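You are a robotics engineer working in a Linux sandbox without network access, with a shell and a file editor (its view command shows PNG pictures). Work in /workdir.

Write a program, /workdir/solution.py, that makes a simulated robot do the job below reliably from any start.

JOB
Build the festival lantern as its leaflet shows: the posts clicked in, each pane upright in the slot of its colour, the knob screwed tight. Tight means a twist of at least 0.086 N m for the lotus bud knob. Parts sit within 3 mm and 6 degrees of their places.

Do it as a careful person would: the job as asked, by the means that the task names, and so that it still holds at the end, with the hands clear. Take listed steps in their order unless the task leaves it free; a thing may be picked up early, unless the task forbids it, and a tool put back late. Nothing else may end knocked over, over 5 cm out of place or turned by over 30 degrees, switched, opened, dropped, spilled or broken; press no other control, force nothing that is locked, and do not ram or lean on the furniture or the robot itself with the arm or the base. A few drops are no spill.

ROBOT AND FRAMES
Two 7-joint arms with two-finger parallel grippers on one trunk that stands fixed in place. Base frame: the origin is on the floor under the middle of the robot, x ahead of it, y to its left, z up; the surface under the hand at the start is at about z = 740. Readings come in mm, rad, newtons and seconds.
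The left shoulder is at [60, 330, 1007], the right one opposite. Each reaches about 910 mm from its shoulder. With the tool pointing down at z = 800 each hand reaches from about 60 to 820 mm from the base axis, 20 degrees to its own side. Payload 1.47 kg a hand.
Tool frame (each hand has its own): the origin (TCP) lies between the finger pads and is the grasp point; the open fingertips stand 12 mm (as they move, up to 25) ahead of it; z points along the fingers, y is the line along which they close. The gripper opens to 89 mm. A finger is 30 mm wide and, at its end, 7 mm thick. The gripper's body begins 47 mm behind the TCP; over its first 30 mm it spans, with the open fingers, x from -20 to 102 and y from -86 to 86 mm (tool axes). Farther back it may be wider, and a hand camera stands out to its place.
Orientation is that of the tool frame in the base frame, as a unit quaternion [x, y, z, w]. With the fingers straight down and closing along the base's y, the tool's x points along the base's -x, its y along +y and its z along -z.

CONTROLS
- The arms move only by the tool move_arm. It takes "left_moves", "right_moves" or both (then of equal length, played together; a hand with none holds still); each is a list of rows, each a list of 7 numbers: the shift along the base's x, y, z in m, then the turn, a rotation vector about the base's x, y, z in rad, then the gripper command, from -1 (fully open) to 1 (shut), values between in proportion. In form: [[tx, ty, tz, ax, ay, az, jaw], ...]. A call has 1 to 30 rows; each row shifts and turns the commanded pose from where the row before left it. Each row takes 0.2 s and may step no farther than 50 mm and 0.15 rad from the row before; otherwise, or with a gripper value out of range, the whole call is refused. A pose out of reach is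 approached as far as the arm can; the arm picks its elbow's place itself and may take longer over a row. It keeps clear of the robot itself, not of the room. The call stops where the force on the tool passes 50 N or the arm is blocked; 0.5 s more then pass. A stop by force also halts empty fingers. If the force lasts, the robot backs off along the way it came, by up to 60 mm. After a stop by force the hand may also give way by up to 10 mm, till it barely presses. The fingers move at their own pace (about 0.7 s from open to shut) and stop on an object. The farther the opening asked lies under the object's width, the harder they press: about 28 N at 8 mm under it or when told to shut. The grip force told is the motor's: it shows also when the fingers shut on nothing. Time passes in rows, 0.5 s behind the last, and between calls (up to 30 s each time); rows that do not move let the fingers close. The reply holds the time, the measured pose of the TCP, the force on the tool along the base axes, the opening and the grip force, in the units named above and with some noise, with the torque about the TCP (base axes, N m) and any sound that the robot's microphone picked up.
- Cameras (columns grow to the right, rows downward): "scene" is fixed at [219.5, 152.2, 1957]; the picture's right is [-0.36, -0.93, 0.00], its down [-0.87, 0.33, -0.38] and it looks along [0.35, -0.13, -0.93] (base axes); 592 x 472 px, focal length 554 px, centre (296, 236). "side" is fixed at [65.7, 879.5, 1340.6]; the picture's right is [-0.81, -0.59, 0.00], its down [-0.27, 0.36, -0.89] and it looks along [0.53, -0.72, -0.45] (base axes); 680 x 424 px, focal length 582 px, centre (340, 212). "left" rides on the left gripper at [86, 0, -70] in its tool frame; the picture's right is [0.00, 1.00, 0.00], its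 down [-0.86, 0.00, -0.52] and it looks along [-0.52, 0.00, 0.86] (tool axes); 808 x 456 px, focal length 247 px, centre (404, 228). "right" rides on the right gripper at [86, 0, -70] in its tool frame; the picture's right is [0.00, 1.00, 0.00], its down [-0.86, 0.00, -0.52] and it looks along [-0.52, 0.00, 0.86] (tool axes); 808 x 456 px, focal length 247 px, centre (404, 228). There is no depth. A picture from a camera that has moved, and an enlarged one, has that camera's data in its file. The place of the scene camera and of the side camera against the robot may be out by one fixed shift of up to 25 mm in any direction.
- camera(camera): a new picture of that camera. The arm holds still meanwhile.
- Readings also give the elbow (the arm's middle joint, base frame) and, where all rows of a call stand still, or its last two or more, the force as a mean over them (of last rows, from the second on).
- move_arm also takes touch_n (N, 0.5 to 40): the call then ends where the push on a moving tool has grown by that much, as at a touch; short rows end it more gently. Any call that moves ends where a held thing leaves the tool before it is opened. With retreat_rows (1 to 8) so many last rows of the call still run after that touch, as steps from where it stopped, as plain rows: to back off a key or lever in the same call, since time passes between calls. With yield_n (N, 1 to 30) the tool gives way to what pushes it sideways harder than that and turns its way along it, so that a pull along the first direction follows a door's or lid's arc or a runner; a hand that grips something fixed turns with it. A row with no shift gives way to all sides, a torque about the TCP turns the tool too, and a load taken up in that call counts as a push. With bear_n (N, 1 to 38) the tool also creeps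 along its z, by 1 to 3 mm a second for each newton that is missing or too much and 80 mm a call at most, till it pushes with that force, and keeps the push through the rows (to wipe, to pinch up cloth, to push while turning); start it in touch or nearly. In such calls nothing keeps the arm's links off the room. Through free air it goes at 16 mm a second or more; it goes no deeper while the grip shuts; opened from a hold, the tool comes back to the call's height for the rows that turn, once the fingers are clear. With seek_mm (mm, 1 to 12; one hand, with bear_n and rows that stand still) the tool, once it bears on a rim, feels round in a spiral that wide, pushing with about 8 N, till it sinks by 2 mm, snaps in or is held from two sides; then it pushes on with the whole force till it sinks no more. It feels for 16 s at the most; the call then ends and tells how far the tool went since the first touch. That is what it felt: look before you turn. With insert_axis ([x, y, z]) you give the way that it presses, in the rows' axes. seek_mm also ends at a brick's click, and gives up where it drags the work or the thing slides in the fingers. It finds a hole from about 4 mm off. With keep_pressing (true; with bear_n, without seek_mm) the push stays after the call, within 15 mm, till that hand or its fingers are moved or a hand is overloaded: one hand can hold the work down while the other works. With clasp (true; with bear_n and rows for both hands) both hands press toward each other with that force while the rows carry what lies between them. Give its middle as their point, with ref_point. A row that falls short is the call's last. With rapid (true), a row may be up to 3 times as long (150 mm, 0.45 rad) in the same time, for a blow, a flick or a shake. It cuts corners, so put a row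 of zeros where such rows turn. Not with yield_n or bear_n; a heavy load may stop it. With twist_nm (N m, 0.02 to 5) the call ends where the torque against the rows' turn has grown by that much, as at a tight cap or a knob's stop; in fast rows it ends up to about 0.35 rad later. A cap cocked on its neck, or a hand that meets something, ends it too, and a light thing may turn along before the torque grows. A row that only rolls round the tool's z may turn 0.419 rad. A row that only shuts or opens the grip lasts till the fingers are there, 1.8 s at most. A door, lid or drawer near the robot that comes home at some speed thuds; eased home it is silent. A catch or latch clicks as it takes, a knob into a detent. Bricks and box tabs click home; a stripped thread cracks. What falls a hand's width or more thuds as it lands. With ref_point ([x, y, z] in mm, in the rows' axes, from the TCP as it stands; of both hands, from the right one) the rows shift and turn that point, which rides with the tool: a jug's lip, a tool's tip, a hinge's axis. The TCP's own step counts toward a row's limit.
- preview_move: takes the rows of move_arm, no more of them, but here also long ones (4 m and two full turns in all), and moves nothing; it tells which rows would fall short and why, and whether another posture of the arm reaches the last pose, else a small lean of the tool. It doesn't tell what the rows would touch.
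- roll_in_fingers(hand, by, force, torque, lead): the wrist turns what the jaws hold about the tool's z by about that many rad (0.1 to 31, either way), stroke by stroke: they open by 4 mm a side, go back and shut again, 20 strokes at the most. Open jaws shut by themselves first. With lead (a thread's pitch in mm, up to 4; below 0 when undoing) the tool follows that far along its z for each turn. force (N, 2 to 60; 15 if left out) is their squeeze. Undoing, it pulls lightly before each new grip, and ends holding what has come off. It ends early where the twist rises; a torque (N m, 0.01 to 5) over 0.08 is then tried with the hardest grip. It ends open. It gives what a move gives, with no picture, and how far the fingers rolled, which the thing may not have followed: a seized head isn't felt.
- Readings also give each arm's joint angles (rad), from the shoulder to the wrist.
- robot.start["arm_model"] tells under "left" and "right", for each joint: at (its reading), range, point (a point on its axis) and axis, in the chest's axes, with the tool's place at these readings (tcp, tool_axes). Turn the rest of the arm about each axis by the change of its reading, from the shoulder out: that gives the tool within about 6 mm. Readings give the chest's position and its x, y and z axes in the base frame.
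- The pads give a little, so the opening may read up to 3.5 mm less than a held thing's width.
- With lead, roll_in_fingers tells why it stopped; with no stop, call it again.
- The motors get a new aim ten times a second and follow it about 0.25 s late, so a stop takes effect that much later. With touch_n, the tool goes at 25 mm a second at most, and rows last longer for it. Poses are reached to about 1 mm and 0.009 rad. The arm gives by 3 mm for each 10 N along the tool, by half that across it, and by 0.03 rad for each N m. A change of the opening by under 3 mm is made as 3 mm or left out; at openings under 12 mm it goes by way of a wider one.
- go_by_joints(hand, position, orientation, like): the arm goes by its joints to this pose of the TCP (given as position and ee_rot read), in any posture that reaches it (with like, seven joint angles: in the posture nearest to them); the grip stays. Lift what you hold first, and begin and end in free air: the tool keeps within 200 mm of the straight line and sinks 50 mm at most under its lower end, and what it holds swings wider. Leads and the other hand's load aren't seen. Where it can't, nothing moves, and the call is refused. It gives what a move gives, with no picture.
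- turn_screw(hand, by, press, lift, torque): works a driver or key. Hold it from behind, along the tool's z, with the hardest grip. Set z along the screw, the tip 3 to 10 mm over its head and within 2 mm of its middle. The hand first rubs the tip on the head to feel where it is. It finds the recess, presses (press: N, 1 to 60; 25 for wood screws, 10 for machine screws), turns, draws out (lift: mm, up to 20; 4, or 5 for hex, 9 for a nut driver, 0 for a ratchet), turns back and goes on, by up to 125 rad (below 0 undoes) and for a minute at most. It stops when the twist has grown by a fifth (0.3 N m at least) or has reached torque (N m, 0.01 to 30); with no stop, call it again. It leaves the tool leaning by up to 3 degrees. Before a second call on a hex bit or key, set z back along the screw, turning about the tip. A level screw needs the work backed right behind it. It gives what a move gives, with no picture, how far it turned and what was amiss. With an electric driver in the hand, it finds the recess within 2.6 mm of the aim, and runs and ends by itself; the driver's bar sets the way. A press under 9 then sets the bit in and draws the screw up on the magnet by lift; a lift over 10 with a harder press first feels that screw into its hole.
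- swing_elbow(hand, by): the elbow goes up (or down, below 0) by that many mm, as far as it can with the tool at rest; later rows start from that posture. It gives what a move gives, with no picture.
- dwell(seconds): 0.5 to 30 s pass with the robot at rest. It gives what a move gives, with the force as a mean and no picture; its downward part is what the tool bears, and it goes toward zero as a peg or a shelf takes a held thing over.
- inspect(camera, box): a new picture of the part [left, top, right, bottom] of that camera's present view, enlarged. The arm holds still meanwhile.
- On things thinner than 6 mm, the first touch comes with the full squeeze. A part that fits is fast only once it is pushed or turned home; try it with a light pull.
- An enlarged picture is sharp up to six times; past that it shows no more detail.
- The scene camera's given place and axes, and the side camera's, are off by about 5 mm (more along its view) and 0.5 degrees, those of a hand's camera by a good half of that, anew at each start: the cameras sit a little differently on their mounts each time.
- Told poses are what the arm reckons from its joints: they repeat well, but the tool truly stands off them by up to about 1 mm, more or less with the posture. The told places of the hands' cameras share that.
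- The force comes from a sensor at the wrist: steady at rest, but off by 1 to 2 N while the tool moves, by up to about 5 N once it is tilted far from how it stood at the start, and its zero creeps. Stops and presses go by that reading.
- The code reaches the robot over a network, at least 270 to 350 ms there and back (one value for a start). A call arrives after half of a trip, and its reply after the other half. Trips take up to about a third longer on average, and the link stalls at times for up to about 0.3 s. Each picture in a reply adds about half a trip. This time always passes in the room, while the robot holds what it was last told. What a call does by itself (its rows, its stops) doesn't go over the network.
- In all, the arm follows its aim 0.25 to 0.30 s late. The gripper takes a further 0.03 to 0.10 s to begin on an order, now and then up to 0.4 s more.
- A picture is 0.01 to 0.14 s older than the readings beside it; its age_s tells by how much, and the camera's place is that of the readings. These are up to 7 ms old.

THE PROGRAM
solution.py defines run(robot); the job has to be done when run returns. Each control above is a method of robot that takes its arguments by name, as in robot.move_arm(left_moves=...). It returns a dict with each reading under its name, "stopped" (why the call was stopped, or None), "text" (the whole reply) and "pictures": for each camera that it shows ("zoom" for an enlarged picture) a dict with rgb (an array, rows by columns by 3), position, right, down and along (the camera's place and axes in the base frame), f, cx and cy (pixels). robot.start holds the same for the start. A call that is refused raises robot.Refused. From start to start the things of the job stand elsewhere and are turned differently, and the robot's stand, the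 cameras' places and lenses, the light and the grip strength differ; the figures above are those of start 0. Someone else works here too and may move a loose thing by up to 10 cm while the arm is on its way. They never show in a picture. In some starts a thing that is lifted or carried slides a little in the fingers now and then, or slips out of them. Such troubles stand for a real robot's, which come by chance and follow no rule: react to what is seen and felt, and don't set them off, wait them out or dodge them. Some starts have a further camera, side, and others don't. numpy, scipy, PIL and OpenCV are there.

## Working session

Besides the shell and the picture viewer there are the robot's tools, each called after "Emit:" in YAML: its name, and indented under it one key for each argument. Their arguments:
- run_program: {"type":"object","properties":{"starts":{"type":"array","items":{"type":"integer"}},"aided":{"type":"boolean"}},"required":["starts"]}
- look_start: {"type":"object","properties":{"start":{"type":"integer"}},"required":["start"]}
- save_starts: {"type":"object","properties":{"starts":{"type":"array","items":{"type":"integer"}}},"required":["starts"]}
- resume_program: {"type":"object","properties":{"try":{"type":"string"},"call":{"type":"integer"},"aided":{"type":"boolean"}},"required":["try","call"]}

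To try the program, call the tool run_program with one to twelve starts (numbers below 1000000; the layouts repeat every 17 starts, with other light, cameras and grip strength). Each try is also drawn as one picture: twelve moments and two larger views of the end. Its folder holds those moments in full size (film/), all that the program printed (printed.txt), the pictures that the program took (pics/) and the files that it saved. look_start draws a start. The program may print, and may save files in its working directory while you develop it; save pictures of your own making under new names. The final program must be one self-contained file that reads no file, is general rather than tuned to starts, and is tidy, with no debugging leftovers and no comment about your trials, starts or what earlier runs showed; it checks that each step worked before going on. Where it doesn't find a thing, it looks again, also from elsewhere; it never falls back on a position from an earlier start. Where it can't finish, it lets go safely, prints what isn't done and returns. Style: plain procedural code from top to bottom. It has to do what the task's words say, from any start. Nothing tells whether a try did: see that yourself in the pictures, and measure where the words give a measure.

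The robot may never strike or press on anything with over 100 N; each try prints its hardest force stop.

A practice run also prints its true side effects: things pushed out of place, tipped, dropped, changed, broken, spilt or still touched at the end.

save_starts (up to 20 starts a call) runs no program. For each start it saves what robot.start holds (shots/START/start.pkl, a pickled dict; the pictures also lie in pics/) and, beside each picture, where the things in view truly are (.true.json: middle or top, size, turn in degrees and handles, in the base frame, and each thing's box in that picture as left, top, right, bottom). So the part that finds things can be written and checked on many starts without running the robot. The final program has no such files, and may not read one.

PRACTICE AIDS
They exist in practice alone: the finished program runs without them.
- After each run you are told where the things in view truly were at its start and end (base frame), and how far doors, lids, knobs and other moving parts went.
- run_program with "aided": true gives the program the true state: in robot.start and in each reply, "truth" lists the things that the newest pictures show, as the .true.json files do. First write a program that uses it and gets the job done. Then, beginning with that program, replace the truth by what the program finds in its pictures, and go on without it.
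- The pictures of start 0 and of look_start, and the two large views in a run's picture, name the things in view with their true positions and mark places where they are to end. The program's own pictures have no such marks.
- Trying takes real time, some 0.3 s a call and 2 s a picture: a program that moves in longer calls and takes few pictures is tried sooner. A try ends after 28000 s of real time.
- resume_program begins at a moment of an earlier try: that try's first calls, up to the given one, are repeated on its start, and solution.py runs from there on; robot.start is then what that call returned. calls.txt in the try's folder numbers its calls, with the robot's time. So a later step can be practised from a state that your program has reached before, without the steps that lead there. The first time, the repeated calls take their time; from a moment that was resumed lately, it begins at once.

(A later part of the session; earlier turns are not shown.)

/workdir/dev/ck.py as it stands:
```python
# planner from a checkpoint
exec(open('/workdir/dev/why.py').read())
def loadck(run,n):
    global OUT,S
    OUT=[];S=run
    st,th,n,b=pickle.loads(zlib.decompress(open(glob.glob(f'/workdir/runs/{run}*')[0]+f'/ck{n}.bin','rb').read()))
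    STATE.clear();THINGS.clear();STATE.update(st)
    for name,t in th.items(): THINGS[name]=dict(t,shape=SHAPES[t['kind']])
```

```bash
cd /workdir && ls && wc -l src/*.py && cat mk.sh build.sh lg.sh
```

```text
__pycache__
build.sh
data
dev
lg.sh
mk.sh
mont.py
pics
runs
shots
show.py
solution.py
src
start0
tr.py
v
  113 src/10_head.py
  230 src/20_shapes.py
  145 src/30_arm.py
  410 src/40_vision.py
  135 src/50_find.py
  239 src/55_survey.py
  191 src/60_move.py
  212 src/70_plan.py
  345 src/80_handle.py
  112 src/90_job.py
 2132 total
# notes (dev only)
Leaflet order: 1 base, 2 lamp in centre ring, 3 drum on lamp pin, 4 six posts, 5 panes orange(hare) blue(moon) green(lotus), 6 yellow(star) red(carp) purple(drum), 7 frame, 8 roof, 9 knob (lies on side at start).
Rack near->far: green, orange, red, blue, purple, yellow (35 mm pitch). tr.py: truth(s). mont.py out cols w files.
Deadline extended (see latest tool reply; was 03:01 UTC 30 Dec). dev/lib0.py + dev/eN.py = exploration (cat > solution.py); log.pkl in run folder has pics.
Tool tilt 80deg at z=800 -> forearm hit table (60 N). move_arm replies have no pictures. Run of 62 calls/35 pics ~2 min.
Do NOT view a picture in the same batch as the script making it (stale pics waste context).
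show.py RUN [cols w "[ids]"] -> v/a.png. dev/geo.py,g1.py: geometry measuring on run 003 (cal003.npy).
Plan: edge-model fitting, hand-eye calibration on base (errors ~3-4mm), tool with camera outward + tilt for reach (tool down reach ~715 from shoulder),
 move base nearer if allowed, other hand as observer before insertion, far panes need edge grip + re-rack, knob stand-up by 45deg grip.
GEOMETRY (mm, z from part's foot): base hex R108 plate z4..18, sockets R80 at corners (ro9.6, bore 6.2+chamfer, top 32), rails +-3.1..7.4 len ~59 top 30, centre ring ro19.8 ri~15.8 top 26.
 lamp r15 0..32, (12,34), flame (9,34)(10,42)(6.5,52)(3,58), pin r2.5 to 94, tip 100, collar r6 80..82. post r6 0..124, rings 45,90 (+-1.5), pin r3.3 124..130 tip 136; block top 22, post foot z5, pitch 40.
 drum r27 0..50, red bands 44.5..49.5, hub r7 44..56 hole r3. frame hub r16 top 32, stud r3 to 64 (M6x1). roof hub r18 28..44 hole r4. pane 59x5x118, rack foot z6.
Run 004 (start 1): base is loose (5 N), lifted by centre ring (TCP z 783.5, w 39) and moved 115 mm: NO side effect. Lamp placed OK (foot z 758). 
 Deltas seem relative to last COMMANDED pose (track it); each move has ~0.6mm/0.2deg random error, joints have deadband. Arm gets stuck in bad postures (joint 6/7 limit) -> need own IK + go_by_joints.
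 Drum at 887,-209 with tilt 45: 'arm is stretched'. Posts pressed with 30N seek: z mid 827 (foot 759), no click told yet.
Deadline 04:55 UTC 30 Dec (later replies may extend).
#!/bin/bash
# mk.sh [RUN CALL] : dev build with logging; with RUN CALL embeds that checkpoint. env STOP=n stops before the n+1th step
cd /workdir; : > /tmp/ck.py
if [ -n "$1" ]; then echo "CHECKPOINT='$(base64 -w0 $(ls -d runs/$1*)/ck$2.bin)'" > /tmp/ck.py; fi
[ -n "$STOP" ] && echo "STOP_AFTER=$STOP" >> /tmp/ck.py
./build.sh /tmp/ck.py dev/log.py $EXTRA
#!/bin/bash
# build.sh [dev file...]: solution.py = src + dev tails
cd /workdir; cat src/*.py "$@" > solution.py; python3 -m py_compile solution.py
#!/bin/bash
# lg.sh RUN FROM TO : compact log between call numbers
awk -v a=$2 -v b=$3 'match($0,/#[0-9]+ t/){n=substr($0,RSTART+1,RLENGTH-3)+0} n>b{exit} n>=a' /workdir/runs/$1*/log.txt | grep -v "travel\|fit \[[0-9]*\] scene\|^ *[<>] find_lost\|^ *> \(find_again\|let_go\|plan_move\|take\|look_at\)\|^ *< \(find_again\|let_go\) True" | sed 's/stopped in row \([0-9]*\)[^:]*: \(.\{30\}\).*/STOP\1 \2/; s/{.touch_n.: \([0-9]*\)}/T\1/; s/^ *//; s/  */ /g; s/\[ /[/g' | cut -c1-${W:-125}
```

```bash
cd /workdir && cat src/10_head.py src/20_shapes.py src/30_arm.py
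```

```text
"""Builds the festival lantern in the order of its leaflet.

Lengths are in mm and angles in rad. A pose is a pair (position, axes). Each thing is found by
fitting its known shape to the pictures, and is looked at again before it is taken or joined.
"""
import itertools
import math

import cv2
import numpy as np
from scipy.optimize import least_squares, linear_sum_assignment
from scipy.spatial import ConvexHull, cKDTree
from scipy.spatial.transform import Rotation

HANDS = ("left", "right")
SIDE = {"left": 1.0, "right": -1.0}
TABLE = 740.0
OPEN = 89.0
DEG = math.pi / 180
UP = np.array([0.0, 0.0, 1.0])
LEVEL = np.eye(3)
ORIGIN = (np.zeros(3), LEVEL)
SITE = np.array([510.0, 0.0, TABLE])   # where both hands reach all round the lantern
TWIST = 0.13   # N m; safely over the 0.086 that counts as tight
PANE_ORDER = ("orange", "blue", "green", "yellow", "red", "purple")

STATE = {}    # the robot, its latest readings, its aims and the cameras' corrections
THINGS = {}   # every thing on the table by name


# ---------------------------------------------------------------- vectors and poses

def vec(*numbers):
    return np.array(numbers, float)


def norm(vector):
    return np.linalg.norm(vector, axis=-1)


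def unit(vector):
    return vector / np.maximum(norm(vector), 1e-9)[..., None]


def wrap(angle, period=2 * math.pi):
    return (angle + period / 2) % period - period / 2


def heading(vector):
    return math.atan2(vector[1], vector[0])


def turn(rotation_vector):
    return Rotation.from_rotvec(rotation_vector).as_matrix()


def turn_of(axes):
    return Rotation.from_matrix(axes).as_rotvec()


def spin(angle):
    """A turn about z."""
    c, s = math.cos(angle), math.sin(angle)
    return np.array([[c, -s, 0], [s, c, 0], [0, 0, 1]])


def align(start, end):
    """The smallest turn that takes one direction to another."""
    axis = np.cross(start, end)
    return turn(unit(axis) * math.atan2(norm(axis), start @ end))


def tool_axes(yaw, tilt=0.0):
    """A tool that points down and, by its tilt, toward the yaw; the camera is on that side."""
    c, s = math.cos(tilt), math.sin(tilt)
    return spin(yaw) @ np.array([[c, 0, s], [0, -1, 0], [s, 0, -c]])


def compose(outer, inner):
    return outer[0] + outer[1] @ inner[0], outer[1] @ inner[1]


def invert(pose):
    return -pose[0] @ pose[1], pose[1].T


def carry(pose, points):
    return points @ pose[1].T + pose[0]


def shifted(pose, shift):
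    return pose[0] + shift, pose[1]


def pivoted(pose, rotation, point):
    return point + rotation @ (pose[0] - point), rotation @ pose[1]


def span(reach, step):
    """Even steps from -reach to reach, with zero among them."""
    count = int(math.ceil(reach / step - 1e-6))
    return np.arange(-count, count + 1) * (reach / max(count, 1))


def grid(*ranges):
    return np.array(list(itertools.product(*ranges)), float)


def thinned(count, most):
    """Indices of at most so many items, spread evenly."""
    return np.linspace(0, count - 1, min(count, most)).round().astype(int)


# ---------------------------------------------------------------- the shapes of the things

# Each colour is a stretch of log(red / green), log(green / blue), from dull to strong.
COLOURS = {
    "lacquer": (0.55, 0.0, 1.1, 0.2), "silk": (0.22, 0.7, 0.33, 1.35),
    "bamboo": (0.17, 0.5, 0.33, 0.8), "gold": (0.22, 0.85, 0.45, 1.45),
    "flame": (0.3, 0.8, 0.55, 1.3), "pink": (0.5, -0.25, 0.85, -0.4),
    "white": (0.02, 0.04, 0.11, 0.2), "orange": (0.5, 0.7, 0.72, 0.95),
    "blue": (-0.3, -0.3, -0.5, -0.45), "green": (-0.35, 0.55, -0.65, 0.85),
    "yellow": (0.12, 0.9, 0.22, 1.35), "red": (0.85, 0.1, 1.25, 0.25),
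    "purple": (0.3, -0.45, 0.5, -0.7), "wood": (0.22, 0.28, 0.3, 0.42),
}
COLOUR_NAMES = list(COLOURS) + ["dyed"]
PLATE = 18.0        # the base's top face
POST_RING = 80.0    # the posts' distance from the middle
SLOT_RING = 69.3    # the slots' distance from the middle
SHAPES = {}


def new_shape(kind, fold):
    """A shape looks the same after a turn of 1 / fold about its z; with fold 0, after any."""
    SHAPES[kind] = {"fold": fold, "solids": [], "dots": [], "edges": [], "rods": []}
    return SHAPES[kind]


def ring_of(radius, z, count=6, at=(0, 0), first=0.0):
    angles = first + np.arange(count) * 2 * math.pi / count
    return np.c_[at[0] + radius * np.cos(angles), at[1] + radius * np.sin(angles), [z] * count]


def add_solid(shape, corners, colour):
    """A convex piece: its planes hide what is behind it, its dots are its coloured skin."""
    hull = ConvexHull(corners)
    shape["solids"].append(np.unique(hull.equations.round(4), axis=0))
    for (a, b, c), plane in zip(corners[hull.simplices], hull.equations):
        a, b, c = min((a, b, c), (b, c, a), (c, a, b), key=lambda t: norm(t[1] - t[2]))
        parts = [int(norm(side) / 2.5) + 1 for side in (b - a, c - b)]
        u, v = grid(*[(np.arange(n) + 0.5) / n for n in parts]).T
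        points = a + np.outer(u, b - a) + np.outer(u * v, c - b)
        shape["dots"].append(np.c_[points, np.tile([*plane[:3], COLOUR_NAMES.index(colour)],
                                                   (len(points), 1))])


def add_line(shape, start, end):
    count = int(norm(end - start) / 2) + 1
    points = start + np.outer((np.arange(count) + 0.5) / count, end - start)
    shape["edges"].append(np.c_[points, np.tile(unit(end - start), (count, 1))])


def add_ring(shape, radius, z, at=(0, 0)):
    count = int(radius * 3.5) + 10
    shape["edges"].append(np.c_[ring_of(radius, z, count, at),
                                ring_of(1, 0, count, first=math.pi / 2)])


def add_prism(shape, top, bottom, colour, sides=None):
    """A solid between two like polygons, with the edges of all its sides or of those named."""
    add_solid(shape, np.r_[top, bottom], colour)
    for k in range(len(top)) if sides is None else sides:
        add_line(shape, top[k - 1], top[k])
        add_line(shape, bottom[k - 1], bottom[k])
        if sides is None:
            add_line(shape, top[k], bottom[k])


def add_box(shape, xs, ys, zs, colour, angle=0.0, sides=None):
    """A box turned about z; its sides 1 and 3 run along x, 0 and 2 along y."""
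    faces = [grid(xs, ys, [z])[[0, 2, 3, 1]] @ spin(angle).T for z in zs]
    add_prism(shape, faces[1], faces[0], colour, sides)


def add_round(shape, profile, colour, at=(0, 0), rings=()):
    """A convex turned piece from its (radius, z) pairs; those named in rings show as edges."""
    add_solid(shape, np.vstack([ring_of(r, z, 10, at) for r, z in profile]), colour)
    for (r0, z0), (r1, z1) in zip(profile, profile[1:]):
        count = int((z1 - z0) / 1.5) + 1
        for t in (np.arange(count) + 0.5) / count:
            shape["rods"].append([*at, z0 + t * (z1 - z0), r0 + t * (r1 - r0),
                                  (r1 - r0) / (z1 - z0)])
    for k in rings:
        add_ring(shape, *profile[k], at)


def draw_base():
    shape = new_shape("base", 6)
    add_prism(shape, ring_of(107.6, PLATE), ring_of(107.6, 4), "lacquer")
    add_round(shape, [(19.8, PLATE), (19.8, 25.6)], "gold", rings=[1])
    add_ring(shape, 16.2, 25.6)
    for k, corner in enumerate(ring_of(POST_RING, 0)):
        add_round(shape, [(9.6, PLATE), (9.6, 31.6)], "gold", corner[:2], [1])
        add_ring(shape, 7.0, 31.6, corner[:2])
        for near, far in ((-7.4, -3.1), (3.1, 7.4)):
            add_box(shape, (SLOT_RING + near, SLOT_RING + far), (-29.5, 29.5), (PLATE, 29.8),
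                    "dyed", (60 * k + 30) * DEG, [0, 2])


def draw_small_parts():
    shape = new_shape("lamp", 0)
    add_round(shape, [(15, 0), (15, 32), (12, 34)], "white", rings=[0, 1])
    add_round(shape, [(9, 34), (10, 42), (6.5, 52), (3, 58)], "flame", rings=[0])
    add_round(shape, [(2.5, 58), (2.5, 94), (0.6, 100)], "white")
    add_round(shape, [(6, 80), (6, 82)], "white", rings=[1])
    shape = new_shape("drum", 0)
    add_round(shape, [(27, 0), (27, 48)], "white", rings=[0])
    add_round(shape, [(27, 48), (27, 50)], "gold", rings=[1])
    add_round(shape, [(7, 50), (7, 56)], "gold", rings=[1])
    for radius, z in ((27, 5.5), (27, 44.5), (3, 56)):
        add_ring(shape, radius, z)
    shape = new_shape("post", 0)
    add_round(shape, [(6, 0), (6, 124)], "bamboo", rings=[0, 1])
    add_round(shape, [(3.3, 124), (3.3, 130), (0.9, 136)], "gold", rings=[2])
    for z in (43.5, 46.5, 88.5, 91.5):
        add_ring(shape, 6.1, z)
    add_box(new_shape("pane", 2), (-29.5, 29.5), (-2.5, 2.5), (0, 118), "dyed")
    shape = new_shape("knob", 0)
    add_round(shape, [(12, 0), (12, 13.5)], "pink", rings=[0, 1])
    add_round(shape, [(12, 13.5), (13.3, 19.3), (12.2, 27), (7.4, 34), (1.2, 40)], "pink")


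def draw_top():
    shape = new_shape("frame", 6)
    add_round(shape, [(16, 0), (16, 32)], "lacquer", rings=[1])
    add_round(shape, [(3, 32), (3, 64)], "white", rings=[0, 1])
    for k, corner in enumerate(ring_of(POST_RING, 0)):
        add_round(shape, [(9.5, 0), (9.5, 6)], "lacquer", corner[:2], [1])
        add_ring(shape, 4.3, 6, corner[:2])
        add_box(shape, (64.3, 74.3), (-32, 32), (0, 6), "lacquer", (60 * k + 30) * DEG, [0, 2])
        add_box(shape, (16, 64.3), (-4, 4), (0, 6), "lacquer", (60 * k + 30) * DEG, [1, 3])
    shape = new_shape("roof", 6)
    eaves, crown = ring_of(104, 3), ring_of(18, 29)
    add_solid(shape, np.r_[eaves - 3 * UP, eaves, crown], "silk")
    add_round(shape, [(18, 28), (18, 44)], "lacquer", rings=[1])
    add_ring(shape, 4, 44)
    for k in range(6):
        add_line(shape, eaves[k - 1], eaves[k])
        for aside in (-1.5, 1.5):
            shift = spin(60 * k * DEG) @ vec(0, aside, 1.5)
            add_line(shape, crown[k] + shift, eaves[k] + shift)


def draw_holders():
    add_box(new_shape("block", 2), (-58, 58), (-38, 38), (0, 22), "bamboo")
    shape = new_shape("rack", 2)
    add_box(shape, (-35, 35), (-105, 105), (0, 6), "bamboo")
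    for y in grid(span(87.5, 17.5)[::2], (-5.6, 5.6)).sum(1):
        add_box(shape, (-35, 35), (y - 2.2, y + 2.2), (6, 22), "bamboo", sides=[1, 3])
    board = np.array([[0, -212, 4], [0, 212, 4], [159, 212, 256], [159, -212, 256]], float)
    add_prism(new_shape("leaflet", 1), board, board + vec(3, 0, -2), "white")


def draw_shapes():
    """Draws every shape and packs it into arrays."""
    draw_base()
    draw_small_parts()
    draw_top()
    draw_holders()
    for shape in SHAPES.values():
        most = max(len(planes) for planes in shape["solids"])
        solids = np.array([np.resize(planes, (most, 4)) for planes in shape["solids"]])
        dots = np.vstack(shape["dots"])
        cells = np.c_[dots[:, :3] / 3, dots[:, 3:6]].round()
        dots = dots[np.unique(cells, axis=0, return_index=True)[1]]
        for planes in solids:
            dots = dots[((dots[:, :3] + dots[:, 3:6]) @ planes[:, :3].T + planes[:, 3]).max(1) > 0]
        spacing = max(3, np.ptp(dots[:, :3], axis=0).max() / 50)
        skin = dots[np.unique((dots[:, :3] / spacing).round(), axis=0, return_index=True)[1], :3]
        middle = (skin.min(0) + skin.max(0)) / 2
        shape.update(solids=solids, dots=np.random.default_rng(0).permutation(dots), skin=skin,
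                     edges=np.vstack(shape["edges"]), rods=np.reshape(shape["rods"], (-1, 5)),
                     middle=middle, radius=norm(skin - middle).max() + 2)


# ---------------------------------------------------------------- the things

def add_thing(name, kind, pose=ORIGIN, host=None, colour=None):
    """A thing counts as lost till it is seen. Its host is the thing or hand that carries it."""
    THINGS[name] = {"name": name, "kind": kind, "shape": SHAPES[kind], "pose": pose,
                    "host": host, "colour": colour, "lost": True, "failures": [],
                    "station": None, "stations": []}
    return THINGS[name]


def riders(name):
    return [thing for thing in THINGS.values() if thing["host"] == name]


def family(thing):
    """The thing with all that it carries."""
    return [thing] + [member for rider in riders(thing["name"]) for member in family(rider)]


def firm_family(thing):
    """The same without the panes that it carries, for they may tip at any time."""
    return [member for member in family(thing) if member is thing or member["kind"] != "pane"]


def root_of(thing):
    """The thing on the table that carries this one, or the thing itself."""
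    return thing if thing["host"] not in THINGS else root_of(THINGS[thing["host"]])


def set_pose(thing, pose):
    change = compose(pose, invert(thing["pose"]))
    for member in family(thing):
        position, axes = compose(change, member["pose"])
        member["pose"] = position, Rotation.from_matrix(axes).as_matrix()


def known_things(without=()):
    names = [thing["name"] for thing in without]
    return [thing for thing in THINGS.values() if not thing["lost"] and thing["name"] not in names]


def of_kind(kind):
    return [thing for thing in THINGS.values() if thing["kind"] == kind]


def middle_of(thing):
    return carry(thing["pose"], thing["shape"]["middle"])


def skin_of(things):
    return np.vstack([carry(thing["pose"], thing["shape"]["skin"]) for thing in things]
                     + [np.zeros((0, 3))])


def is_upright(pose):
    return pose[1][2, 2] > 0.9


# ---------------------------------------------------------------- the arms' reach and bulk

def tool_pose(hand):
    return vec(*STATE[hand + "_position"]), Rotation.from_quat(STATE[hand + "_ee_rot"]).as_matrix()


def other_hand(hand):
    return HANDS[1 - HANDS.index(hand)]


def shoulder(hand):
    return STATE["model"][hand]["point"][0]


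def read_arm_model(start):
    """Brings the arms' joints from the chest's axes into the base frame."""
    chest = vec(*start["chest position"]), np.array(start["chest axes"], float).T
    STATE["model"] = {}
    for hand in HANDS:
        told = {key: np.array(value, float) for key, value in start["arm_model"][hand].items()}
        STATE["model"][hand] = {
            "at": told["at"], "range": told["range"], "point": carry(chest, told["point"]),
            "axis": unit(told["axis"] @ chest[1].T),
            "tool": compose(chest, (told["tcp"], told["tool_axes"].T))}


def arm_links(hand, joints):
    """For rows of joint angles: the joints' points and axes, the tool's position and axes."""
    model = STATE["model"][hand]
    shift, axes = np.zeros((len(joints), 3)), np.tile(LEVEL, (len(joints), 1, 1))
    points, directions = [], []
    for point, axis, angle in zip(model["point"], model["axis"], (joints - model["at"]).T):
        points.append(shift + axes @ point)
        directions.append(axes @ axis)
        axes = axes @ turn(np.outer(angle, axis))
        shift = points[-1] - axes @ point
    return (np.stack(points, 1), np.stack(directions, 1),
            shift + axes @ model["tool"][0], axes @ model["tool"][1])


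def split_axes(hand, pose):
    """The arm's bearing, the tool's lean as seen along that bearing, and its roll."""
    bearing = heading(pose[0] - 247 * pose[1][:, 2] - shoulder(hand))
    axes = spin(-bearing) @ pose[1]
    lean = align(-UP, axes[:, 2])
    return bearing, turn_of(lean), heading(lean.T @ axes[:, 0])


def postures(hand, poses):
    """Joint angles with the elbow up for each pose, and the strain: over 1 it is out of reach."""
    model, side = STATE["model"][hand], SIDE[hand]
    positions, axes = np.array([p[0] for p in poses]), np.array([p[1] for p in poses])
    rest = []
    for pose in poses:
        bearing, lean, roll = split_axes(hand, pose)
        rest.append([-side * bearing, 0.5, 0, 1.6, 0, max(1.1 + lean[1], 0.3), side * roll])
    joints = np.array(rest)
    for _ in range(16):
        points, directions, position, now = arm_links(hand, joints)
        error = np.c_[(positions - position) / 300, turn_of(axes @ now.transpose(0, 2, 1))]
        jacobian = np.concatenate([np.cross(directions, position[:, None] - points) / 300,
                                   directions], 2) * vec(1, 1, 0.4, 1, 1, 1, 1)[:, None]
        step = jacobian @ np.linalg.solve(jacobian.transpose(0, 2, 1) @ jacobian
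                                          + 0.001 * np.eye(6), error[..., None])
        step = step[..., 0] * vec(1, 1, 0.4, 1, 1, 1, 1)
        joints += step / np.maximum(np.abs(step).max(1, keepdims=True) / 0.4, 1)
        joints[:, 3] = np.maximum(joints[:, 3], 0.45)
    room = np.minimum(joints - model["range"][:, 0], model["range"][:, 1] - joints).min(1)
    stretch = norm(points[:, 4] - points[:, 0])
    strain = np.max([(stretch - 546) / 100, (330 - stretch) / 100, (0.75 - room) / 0.55], 0)
    return joints, np.maximum(strain, 0) + 2 * (norm(error) > 0.006)


def arm_balls(hand, joints):
    """For rows of joint angles: the middles and radii of balls that cover forearm and wrist."""
    points, directions, position, axes = arm_links(hand, joints)
    elbow, wrist, outward = points[:, 3], points[:, 4], SIDE[hand] * directions[:, 5]
    middles = [elbow + t * (wrist - elbow) for t in np.linspace(0, 1, 7)]
    middles += [wrist + 62 * outward, wrist + 50 * outward + 0.2 * (elbow - wrist)]
    middles += [position - back * axes[:, :, 2] for back in (160, 200, 240, 275)]
    return np.stack(middles, 1), vec(62, 56, 52, 50, 48, 48, 48, 42, 42, 44, 45, 46, 46)


def fingertip(width):
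    """How far the fingers' ends stand ahead of the TCP at this opening."""
    return math.sqrt(55 ** 2 - (width / 2 - 9) ** 2) - 30


def hand_boxes(width):
    """The lowest and highest corners of boxes in the tool frame that cover the gripper: four for
    the fingers' ends, four for their links, then the palm, the body and the camera."""
    half, tip, boxes = width / 2, fingertip(width), []
    for thick, low, high in ((8, tip - 18, tip), (14, tip - 38, tip - 18),
                             (27, tip - 55, tip - 38), (53 - 0.12 * width, -80, tip - 55)):
        boxes.append([-15, half, low, 15, half + thick, high])
        boxes.append([-15, -half - thick, low, 15, -half, high])
    boxes += [[-22, -38, -80, 22, 38, -47], [-33, -42, -150, 33, 42, -77],
              [-58, -22, -122, -30, 22, -79], [20, -9, -135, 85, 9, -88],
              [76, -17, -102, 112, 17, -61]]
    return np.array(boxes, float).reshape(-1, 2, 3)


def obstacles(hand, without=(), parked=False):
    """What a hand must keep off: the things' skins and, unless it will be parked, the other arm."""
    clouds, other = [skin_of(known_things(without))], other_hand(hand)
    if not parked:
        middles, radii = arm_balls(other, np.array([STATE[other + "_joint angles"]]))
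        around = unit(grid(*[(-1, -0.3, 0.3, 1)] * 3))
        clouds += [middle + (radius + 15) * around for middle, radius in zip(middles[0], radii)]
        clouds += [carry(tool_pose(other), grid(*np.linspace(*box, 3).T))
                   for box in hand_boxes(OPEN)]
    return cKDTree(np.vstack(clouds))


def hand_gap(tree, pose, width):
    """The gripper's least distance from the obstacles, up to 40 mm."""
    near = tree.query_ball_point(carry(pose, vec(25, 0, -55)), 150)
    if not near:
        return 40.0
    points = carry(invert(pose), tree.data[near]).astype(np.float32)
    gap = 40.0
    for low, high in hand_boxes(width).astype(np.float32):
        outside = np.maximum(np.maximum(low - points, points - high), 0)
        gap = min(gap, math.sqrt(np.einsum("ij,ij->i", outside, outside).min()))
    return gap


def table_gaps(pose, width):
    """The heights over the table of the fingers' ends and of the rest of the gripper."""
    up = pose[1][2]
    lowest = pose[0][2] - TABLE + (hand_boxes(width) * up).min(1).sum(1)
    return lowest[:4].min(), lowest[4:].min()


def arm_gaps(tree, hand, joints):
    """For rows of joint angles: the arm's least distance from the obstacles and the table."""
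    middles, radii = arm_balls(hand, joints)
    distance = np.minimum(tree.query(middles, distance_upper_bound=150)[0], middles[..., 2] - TABLE)
    return (distance - radii).min(1)


def load_gap(tree, points):
    return min(tree.query(points, distance_upper_bound=40)[0].min(), 40.0)
```

```bash
cd /workdir && cat src/60_move.py src/70_plan.py
```

```text
# ---------------------------------------------------------------- moving

def is_gripped(hand, grip):
    """Whether the fingers press on something about as wide as the grip has it."""
    width = STATE[hand + "_width"]
    return STATE[hand + "_grasp_force"] > 3 and max(grip["width"] - 5, 1) < width < grip["width"] + 4


def note(reply):
    """Takes in a reply's readings; what a hand holds goes along with it, unless it slipped out."""
    STATE.update({key: value for key, value in reply.items() if key != "pictures"})
    for hand in HANDS:
        for thing in riders(hand):
            set_pose(thing, compose(tool_pose(hand), thing["in hand"]))
            if not is_gripped(hand, thing["grip"]):
                thing.update(host=None, lost=True)


def force_on(hand):
    return vec(*STATE[hand + "_contact_force"])


def play(hand, poses, **options):
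    """Leads the hand's aim through the poses, a row for each. False if it was stopped."""
    jaw = float(np.clip(1 - 2 * STATE["opening"][hand] / OPEN, -1, 1))
    for first in range(0, len(poses), 30):
        rows = []
        for position, axes in poses[first:first + 30]:
            aim = STATE["aim"][hand]
            rows.append([*((position - aim[0]) / 1000).tolist(),
                         *turn_of(axes @ aim[1].T).round(6).tolist(), jaw])
            STATE["aim"][hand] = position, axes
        note(STATE["robot"].move_arm(**{hand + "_moves": rows}, **options))
        if STATE["stopped"]:
            STATE["aim"][hand] = tool_pose(hand)
            return False
    return True


def stand_still(hand, rows=1, **options):
    return play(hand, [STATE["aim"][hand]] * rows, **options)


def set_opening(hand, width):
    STATE["opening"][hand] = width
    stand_still(hand)


def straight(start, end, step=40.0):
    """Poses along the straight way between two poses that are turned much alike."""
    rotation = turn_of(end[1] @ start[1].T)
    count = int(max(norm(end[0] - start[0]) / step, norm(rotation) / 0.12)) + 1
    return [(start[0] + t * (end[0] - start[0]), turn(t * rotation) @ start[1])
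            for t in np.arange(1, count + 1) / count]


def swept(hand, start, end, step):
    """Poses between any two; the tool's lean and roll change apart, so the wrist never flips."""
    before, after = (np.hstack([pose[0], *split_axes(hand, pose)]) for pose in (start, end))
    change = after - before
    angle = abs(change[3] + change[7]) + norm(change[4:7]) * (1 + 0.5 * abs(change[3]))
    count = int(max(norm(change[:3]), 330 * angle, 165 * abs(change[7])) / step) + 1
    return [(p[:3], spin(p[3]) @ turn(p[4:7]) @ tool_axes(p[7]))
            for p in before + np.outer(np.arange(1, count + 1) / count, change)]


def go(hand, goal, **options):
    """A short straight move, steered by where the hand really is."""
    now, aim = tool_pose(hand), STATE["aim"][hand]
    end = aim[0] + goal[0] - now[0], goal[1] @ now[1].T @ aim[1]
    return play(hand, straight(aim, end), **options)


def off_goal(hand, goal):
    """How far the hand is from a pose, with its turn taken at an arm of 100 mm."""
    now = tool_pose(hand)
    return max(norm(now[0] - goal[0]), 100 * norm(turn_of(now[1] @ goal[1].T)))


def eased(hand, goal):
    """A goal drawn a little toward the hand: the joints stick, so full corrections overshoot."""
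    error = goal[0] - tool_pose(hand)[0]
    return shifted(goal, -np.clip(0.6 * error, -0.35, 0.35))


def go_exactly(hand, goal, within=0.8, **options):
    for _ in range(3):
        if off_goal(hand, goal) > within and not go(hand, eased(hand, goal), **options):
            return False
    return off_goal(hand, goal) < 3


def clearances(hand, tree, poses, width, load):
    """The room round hand, arm and load at each pose; far below zero where it is out of reach."""
    joints, strain = postures(hand, poses)
    if strain.max() > 1.03:
        return np.full(len(poses), -99.0)
    gaps = arm_gaps(tree, hand, joints)
    for k, pose in enumerate(poses):
        gaps[k] = min(gaps[k], hand_gap(tree, pose, width), *table_gaps(pose, width))
        if len(load):
            points = carry(pose, load)
            gaps[k] = min(gaps[k], load_gap(tree, points), points[:, 2].min() - TABLE)
    return gaps


def raised(hand, pose, height, by_leaning):
    """The pose lifted to a height and, to stay in reach there, drawn in or leant outward."""
    pose = shifted(pose, max(height - pose[0][2], 0) * UP)
    outward = spin(split_axes(hand, pose)[0]) @ vec(1, 0, 0)
    options = [(pose[0], turn(0.08 * k * np.cross(outward, UP)) @ pose[1]) if by_leaning
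               else shifted(pose, -15 * k * outward) for k in range(12)]
    return options[np.argmin(np.maximum(postures(hand, options)[1], 0.85))]


def plan_route(hand, goal):
    """The poses to pass on a clear way to the goal, the lowest such way; None without one."""
    start = tool_pose(hand)
    held = [member for thing in riders(hand) for member in family(thing)]
    load = carry(invert(start), skin_of(held))
    load, tree = load[thinned(len(load), 500)], obstacles(hand, held)
    width = STATE[hand + "_width"] if held else STATE["opening"][hand]
    at_ends = [max(clearances(hand, tree, [pose], width, load)[0], 1) for pose in (start, goal)]
    lowest, best = min(start[0][2], goal[0][2]), (0.0, None)
    for height, by_leaning in [(0, False), *itertools.product(range(860, 1200, 45), (False, True))]:
        if 0 < height < lowest + 15:
            continue
        stops = [raised(hand, pose, height, by_leaning) for pose in (start, goal) if height]
        stops = [start, *stops, goal]
        poses = [pose for a, b in zip(stops, stops[1:]) for pose in swept(hand, a, b, 14)]
        positions = np.array([pose[0] for pose in poses])
        wanted = np.min([0.75 * gap + 0.12 * norm(positions - end[0])
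                         for gap, end in zip(at_ends, (start, goal))], axis=0).clip(max=22)
        share = (clearances(hand, tree, poses, width, load) / wanted).min()
        if share >= 1:
            return stops[1:]
        best = max(best, (share, stops[1:]), key=lambda pair: pair[0])
    return best[1] if best[0] > 0.4 else None


def travel(hand, goal):
    """Takes the hand to a pose by a clear way. False if it did not get there."""
    stops = plan_route(hand, goal)
    if stops is None:
        return False
    poses = []
    for start, end in zip([STATE["aim"][hand]] + stops, stops):
        poses += swept(hand, start, end, 40) + [end]
    if not play(hand, poses):
        return False
    if off_goal(hand, goal) > 4:
        STATE["aim"][hand] = tool_pose(hand)
    return go_exactly(hand, goal, 1.5)


def parking_pose(hand):
    return vec(330, SIDE[hand] * 570, 1070), tool_axes(SIDE[hand] * 0.7)


def park(hand):
    """Takes the hand out of the way of the other and of the cameras."""
    return off_goal(hand, parking_pose(hand)) < 10 or travel(hand, parking_pose(hand))


def go_by_joints(hand, goal):
    """Brings the arm to a pose in free air in the elbow-up posture that the plans count on."""
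    like = postures(hand, [goal])[0][0]
    try:
        note(STATE["robot"].go_by_joints(
            hand=hand, position=goal[0].tolist(), like=like.tolist(),
            orientation=Rotation.from_matrix(goal[1]).as_quat().tolist()))
    except STATE["robot"].Refused:
        return False
    STATE["aim"][hand] = tool_pose(hand)
    return off_goal(hand, goal) < 10


def take_stock(robot):
    """Sets up the state from the robot's start."""
    STATE.clear()
    THINGS.clear()
    draw_shapes()
    note(robot.start)
    read_arm_model(robot.start)
    STATE.update({"robot": robot, "gains": {}, "opening": dict.fromkeys(HANDS, OPEN),
                  "aim": {hand: tool_pose(hand) for hand in HANDS},
                  "mounts": dict.fromkeys(robot.start["pictures"], ORIGIN)})
    STATE["first views"] = {camera: make_view(camera, picture)
                            for camera, picture in robot.start["pictures"].items()}


# ---------------------------------------------------------------- choosing grips

BACK = 65.0   # how far behind its grip the hand waits and looks

# Where round parts are held: the width there, the height, the lowest that the fingers may come,
# how deep the part may lie on the pads, a cost, and the angles between tool and part's axis.
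ROUND_GRIPS = {
    "lamp": [(30, 22, 10.5, (22, 13), 0.0, (45, 35, 55, 65, 75, 90)),
             (5, 70, 59, (8,), 1.5, (45, 55, 65))],
    "drum": [(54, 27, 4, (22, 13), 0.0, (0, 20, 35, 50, 62, 72, 90)),
             (54, 46, 4, (7,), 1.0, (30, 35, 40, 50, 58, 65))],
    "post": [(12, 115, 60, (22,), 0.0, (0, 15, 30, 45, 90))],
    "frame": [(32, 18, 9, (22, 13), 0.0, (0, 15, 30, 45, 60))],
    "roof": [(36, 36, 30.5, (22, 13), 0.0, (0, 15, 30, 45, 60))],
}
# The tilts at which the knob is taken where it lies; with the first it can be put down standing.
KNOB_TILTS = (-30, 90, -90, 75, -75, 105, -105, 60, -60, 120, -120, -45, 135)


def make_grip(point, yaw, tilt, deep, aside, width, cost):
    """A grip that has a point of the thing on the pads, so deep behind their ends and so aside."""
    axes = tool_axes(yaw * DEG, tilt * DEG)
    return {"pose": (point - axes @ vec(aside, 0, fingertip(width) - deep), axes), "tilt": tilt,
            "width": width, "opening": width + (12 if width < 10 else 15), "cost": cost}


def grips_of(kind):
    """The ways to hold a kind of thing, in its own frame, the surest first."""
    grips = []
    if kind == "base":
        for tilt in (0, 30, -30, 45, -45):
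            lowest = PLATE + 3 + 15 * math.sin(abs(tilt) * DEG)
            point = carry(SLOTS[0], vec(0, 0, lowest - PLATE))
            grips.append(make_grip(point, 120, tilt, 0, 0, 14.8, abs(tilt) / 100))
    elif kind == "pane":
        for tilt in (0, 15, -15, 30, -30):
            grips.append(make_grip(vec(0, 0, 106), 0, tilt, 17, 0, 5, abs(tilt) / 40))
        grips.append(dict(make_grip(vec(0, 0, 109), 0, 0, 8, 0, 5, 0.9), opening=12.3))
        for tilt, deep in ((20, 15), (35, 15), (50, 15), (65, 12), (90, 1.5)):
            grips.append(make_grip(vec(0, 0, 98), 90, tilt, deep, 0, 59, 0.6 + tilt / 100))
    elif kind == "knob":
        grips.append(make_grip(20 * UP, 0, 0, 16, 0, 26.6, 0))
        for k, tilt in enumerate(KNOB_TILTS):
            lean, aside = abs(90 - abs(tilt)) * DEG, math.copysign(1, tilt) * (90 - abs(tilt)) / 8
            deep = (10.7 - (15 - abs(aside)) * math.sin(lean)) / math.cos(lean)
            grips.append(make_grip((22 if tilt == 60 else 20) * UP, 0, tilt, deep, aside, 26.6,
                                   0.1 + 0.03 * k))
    else:
        yaws = (0, 20, 40) if SHAPES[kind]["fold"] else (0,)
        for width, height, lowest, depths, cost, tilts in ROUND_GRIPS[kind]:
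            for tilt, yaw, deep in itertools.product(tilts, yaws, depths):
                if tilt < 40 and deep < depths[0]:
                    continue
                deep = min(deep, width / 2 - 1.5) if tilt == 90 else deep
                floor = lowest + deep * math.cos(tilt * DEG) + 15 * math.sin(tilt * DEG)
                grips.append(make_grip(max(height, floor) * UP, yaw, tilt, deep, 0, width,
                                       cost + 0.15 * tilts.index(tilt) + 5 / deep))
    return sorted(grips, key=lambda grip: grip["cost"])


def backed(tool, distance=BACK):
    return shifted(tool, -distance * tool[1][:, 2])


def best_stance(hand, tree, thing, pose, rise, grip, angles=None):
    """The easiest way to have this grip on a thing at a pose, which may be any of those that look
    alike: its cost and that turn of the thing. There must be room to rise and to back off."""
    fold, near, tools = thing["shape"]["fold"] or 96, [], []
    for angle in angles or np.arange(fold) * 2 * math.pi / fold:
        tool = compose((pose[0], pose[1] @ spin(angle)), grip["pose"])
        if tool[1][2, 2] < 0.1 and norm(carry(tool, vec(0, 0, -247)) - shoulder(hand)) < 735:
            tips, body = table_gaps(tool, grip["width"])
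            near += [(angle, tool)] * bool(tips > 1 and body > 8)
    for angle, tool in (near[k] for k in thinned(len(near), 30)):
        _, lean, roll = split_axes(hand, tool)
        cost = 0.15 * abs(roll) + 0.8 * abs(lean[0]) + 1.5 * max(lean[1], 0)
        if lean[1] < 0.65 and abs(lean[0]) < 1.0:
            tools.append((cost, angle, [tool, shifted(tool, rise * UP), backed(tool)]))
    if not tools:
        return math.inf, 0.0
    joints, strain = postures(hand, [pose for _, _, poses in tools for pose in poses])
    strain, best = strain.reshape(-1, 3).max(1), (math.inf, 0.0)
    costs = np.array([cost for cost, _, _ in tools]) + 1.5 * strain ** 3
    for k in np.argsort(costs):
        if strain[k] > 1 or costs[k] >= best[0]:
            continue
        tool, risen, behind_it = tools[k][2]
        arm = arm_gaps(tree, hand, joints[3 * k:3 * k + 3]).min()
        gap = hand_gap(tree, tool, grip["opening"]) if arm > 4 else 0
        if gap > 1.5:
            gap = min(gap, hand_gap(tree, risen, grip["width"]) if rise else gap,
                      *(hand_gap(tree, backed(tool, back), grip["opening"]) for back in (30, BACK)))
        if gap > 1.5:
            cost = costs[k] + 0.12 * max(8 - gap, 0) + 0.05 * max(25 - arm, 0)
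            best = min(best, (cost, tools[k][1]))
    return best


def best_hop(thing, start, end, known):
    """The cheapest hand and grip that serve at two stations: (cost, hand, grip, turn, turn)."""
    best = (math.inf,)
    for (g, grip), hand in itertools.product(enumerate(grips_of(thing["kind"])), HANDS):
        cost, turns = grip["cost"] + 0.8 * thing["failures"].count((hand, grip["cost"])), []
        for station in (start, end):
            key = id(station), hand, g
            if cost >= best[0] or abs(grip["tilt"]) > station["steepest"]:
                break
            if hand not in known:
                known[hand] = obstacles(hand, family(thing), parked=True)
            if key not in known:
                known[key] = best_stance(hand, known[hand], thing, seat_pose(station),
                                         station["rise"], grip)
            cost += known[key][0]
            turns.append(known[key][1])
        if len(turns) == 2 and cost < best[0]:
            best = cost, hand, grip, *turns
    return best


def free_spots(hand, thing):
    """Two clear spots of the table in easy reach of the hand, away from where the lantern grows."""
    skin = skin_of(known_things(family(thing)))
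    spots = grid(range(300, 720, 15), range(-555, 556, 15))
    room = np.minimum(cKDTree(skin[:, :2]).query(spots)[0], norm(spots - SITE[:2]) - 150)
    merit = ((room - thing["shape"]["radius"]).clip(max=110)
             - 0.4 * np.abs(norm(spots - shoulder(hand)[:2]) - 480)
             - 0.1 * np.abs(spots[:, 1] - shoulder(hand)[1]))
    first = spots[merit.argmax()]
    second = spots[(merit - 1000 * (norm(spots - first) < 130)).argmax()]
    return [spot for spot in (first, second)
            if room[(spots == spot).all(1)] > thing["shape"]["radius"] + 15]


def make_station(host, seat, entry, rise, size, short=1.5, foot=0.0, steepest=180):
    """A seat on a host. A part meets it at the height entry and is clear of all at rise. Its own
    mouth is foot over its origin; size is half the joint's width. A touch that comes short of the
    seat by less than short counts as being in. steepest limits the tilt of the grip."""
    return {"host": host, "seat": seat, "entry": entry, "rise": rise, "size": size, "foot": foot,
            "mouth": entry + foot, "short": short, "steepest": steepest}


def holder_station(holder, seat):
    return make_station(holder, seat, 16.5, 28, 42 if holder == "rack" else 20, 2.0)


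def seat_pose(station):
    if station["host"] is None:
        return station["seat"]
    return compose(THINGS[station["host"]]["pose"], station["seat"])


def way_stations(thing):
    """Places where a thing may be put down, to be taken again by another grip."""
    if thing["kind"] in ("pane", "post"):
        holder, seats = ("rack", RACK_SLOTS) if thing["kind"] == "pane" else ("block", BLOCK_HOLES)
        taken = [rider["pose"][0] for rider in riders(holder)]
        return [holder_station(holder, seat) for seat in seats
                if all(norm(carry(THINGS[holder]["pose"], seat[0]) - p) > 15 for p in taken)]
    stations = []
    for hand, (position, axes) in itertools.product(HANDS, resting_poses(thing["kind"])):
        for spot in free_spots(hand, thing):
            bearing = heading(spot - shoulder(hand)[:2])
            for yaw in (0,) if is_upright((position, axes)) else (1.8, -1.8):
                pose = vec(*spot, position[2]), spin(bearing + yaw) @ axes
                stations.append(make_station(None, pose, 0, 15, 0, 6.0))
    return stations


def plan_move(thing, goals):
    """The first hop of the cheapest way to one of the goals: (station, hand, grip, turn, turn)."""
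    here, known = make_station(None, thing["pose"], 0, rise_of(thing), 0), {}

    def onward(start, hops):
        """The cost of the best way on from a station in so many hops, with its first hop."""
        best = math.inf, None
        for station in goals if hops == 1 else stations:
            cost, *hop = best_hop(thing, start, station, known)
            if hops > 1 and cost < best[0]:
                cost += 1.5 + onward(station, hops - 1)[0]
            if cost < best[0]:
                best = cost, (station, *hop)
        return best

    best = onward(here, 1)
    if best[0] > 4:
        stations = way_stations(thing)
        best = min(best, onward(here, 2), key=lambda way: way[0])
        if best[0] > 7:
            best = min(best, onward(here, 3), key=lambda way: way[0])
    return best[1]


def plan_slide(thing, spot):
    """The hand, grip and turn with which a thing is best slid to a spot, unturned."""
    best, way = (math.inf, None, None, 0.0), straight(thing["pose"], (spot, thing["pose"][1]), 70)
    for hand in HANDS:
        tree = obstacles(hand, family(thing), parked=True)
        whole = obstacles(hand, parked=True)
        for grip, angle in itertools.product(grips_of(thing["kind"]), np.arange(6) * 60 * DEG):
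            cost = grip["cost"] + best_stance(hand, whole, thing, thing["pose"], 0, grip, [angle])[0]
            if cost < best[0]:
                cost += max(best_stance(hand, tree, thing, pose, 0, grip, [angle])[0] for pose in way)
            if cost < best[0]:
                best = cost, hand, grip, angle
    return best[1:]


def rise_of(thing):
    """How far a thing must be drawn straight up to be free."""
    return thing["station"]["rise"] if thing["host"] else 12
```

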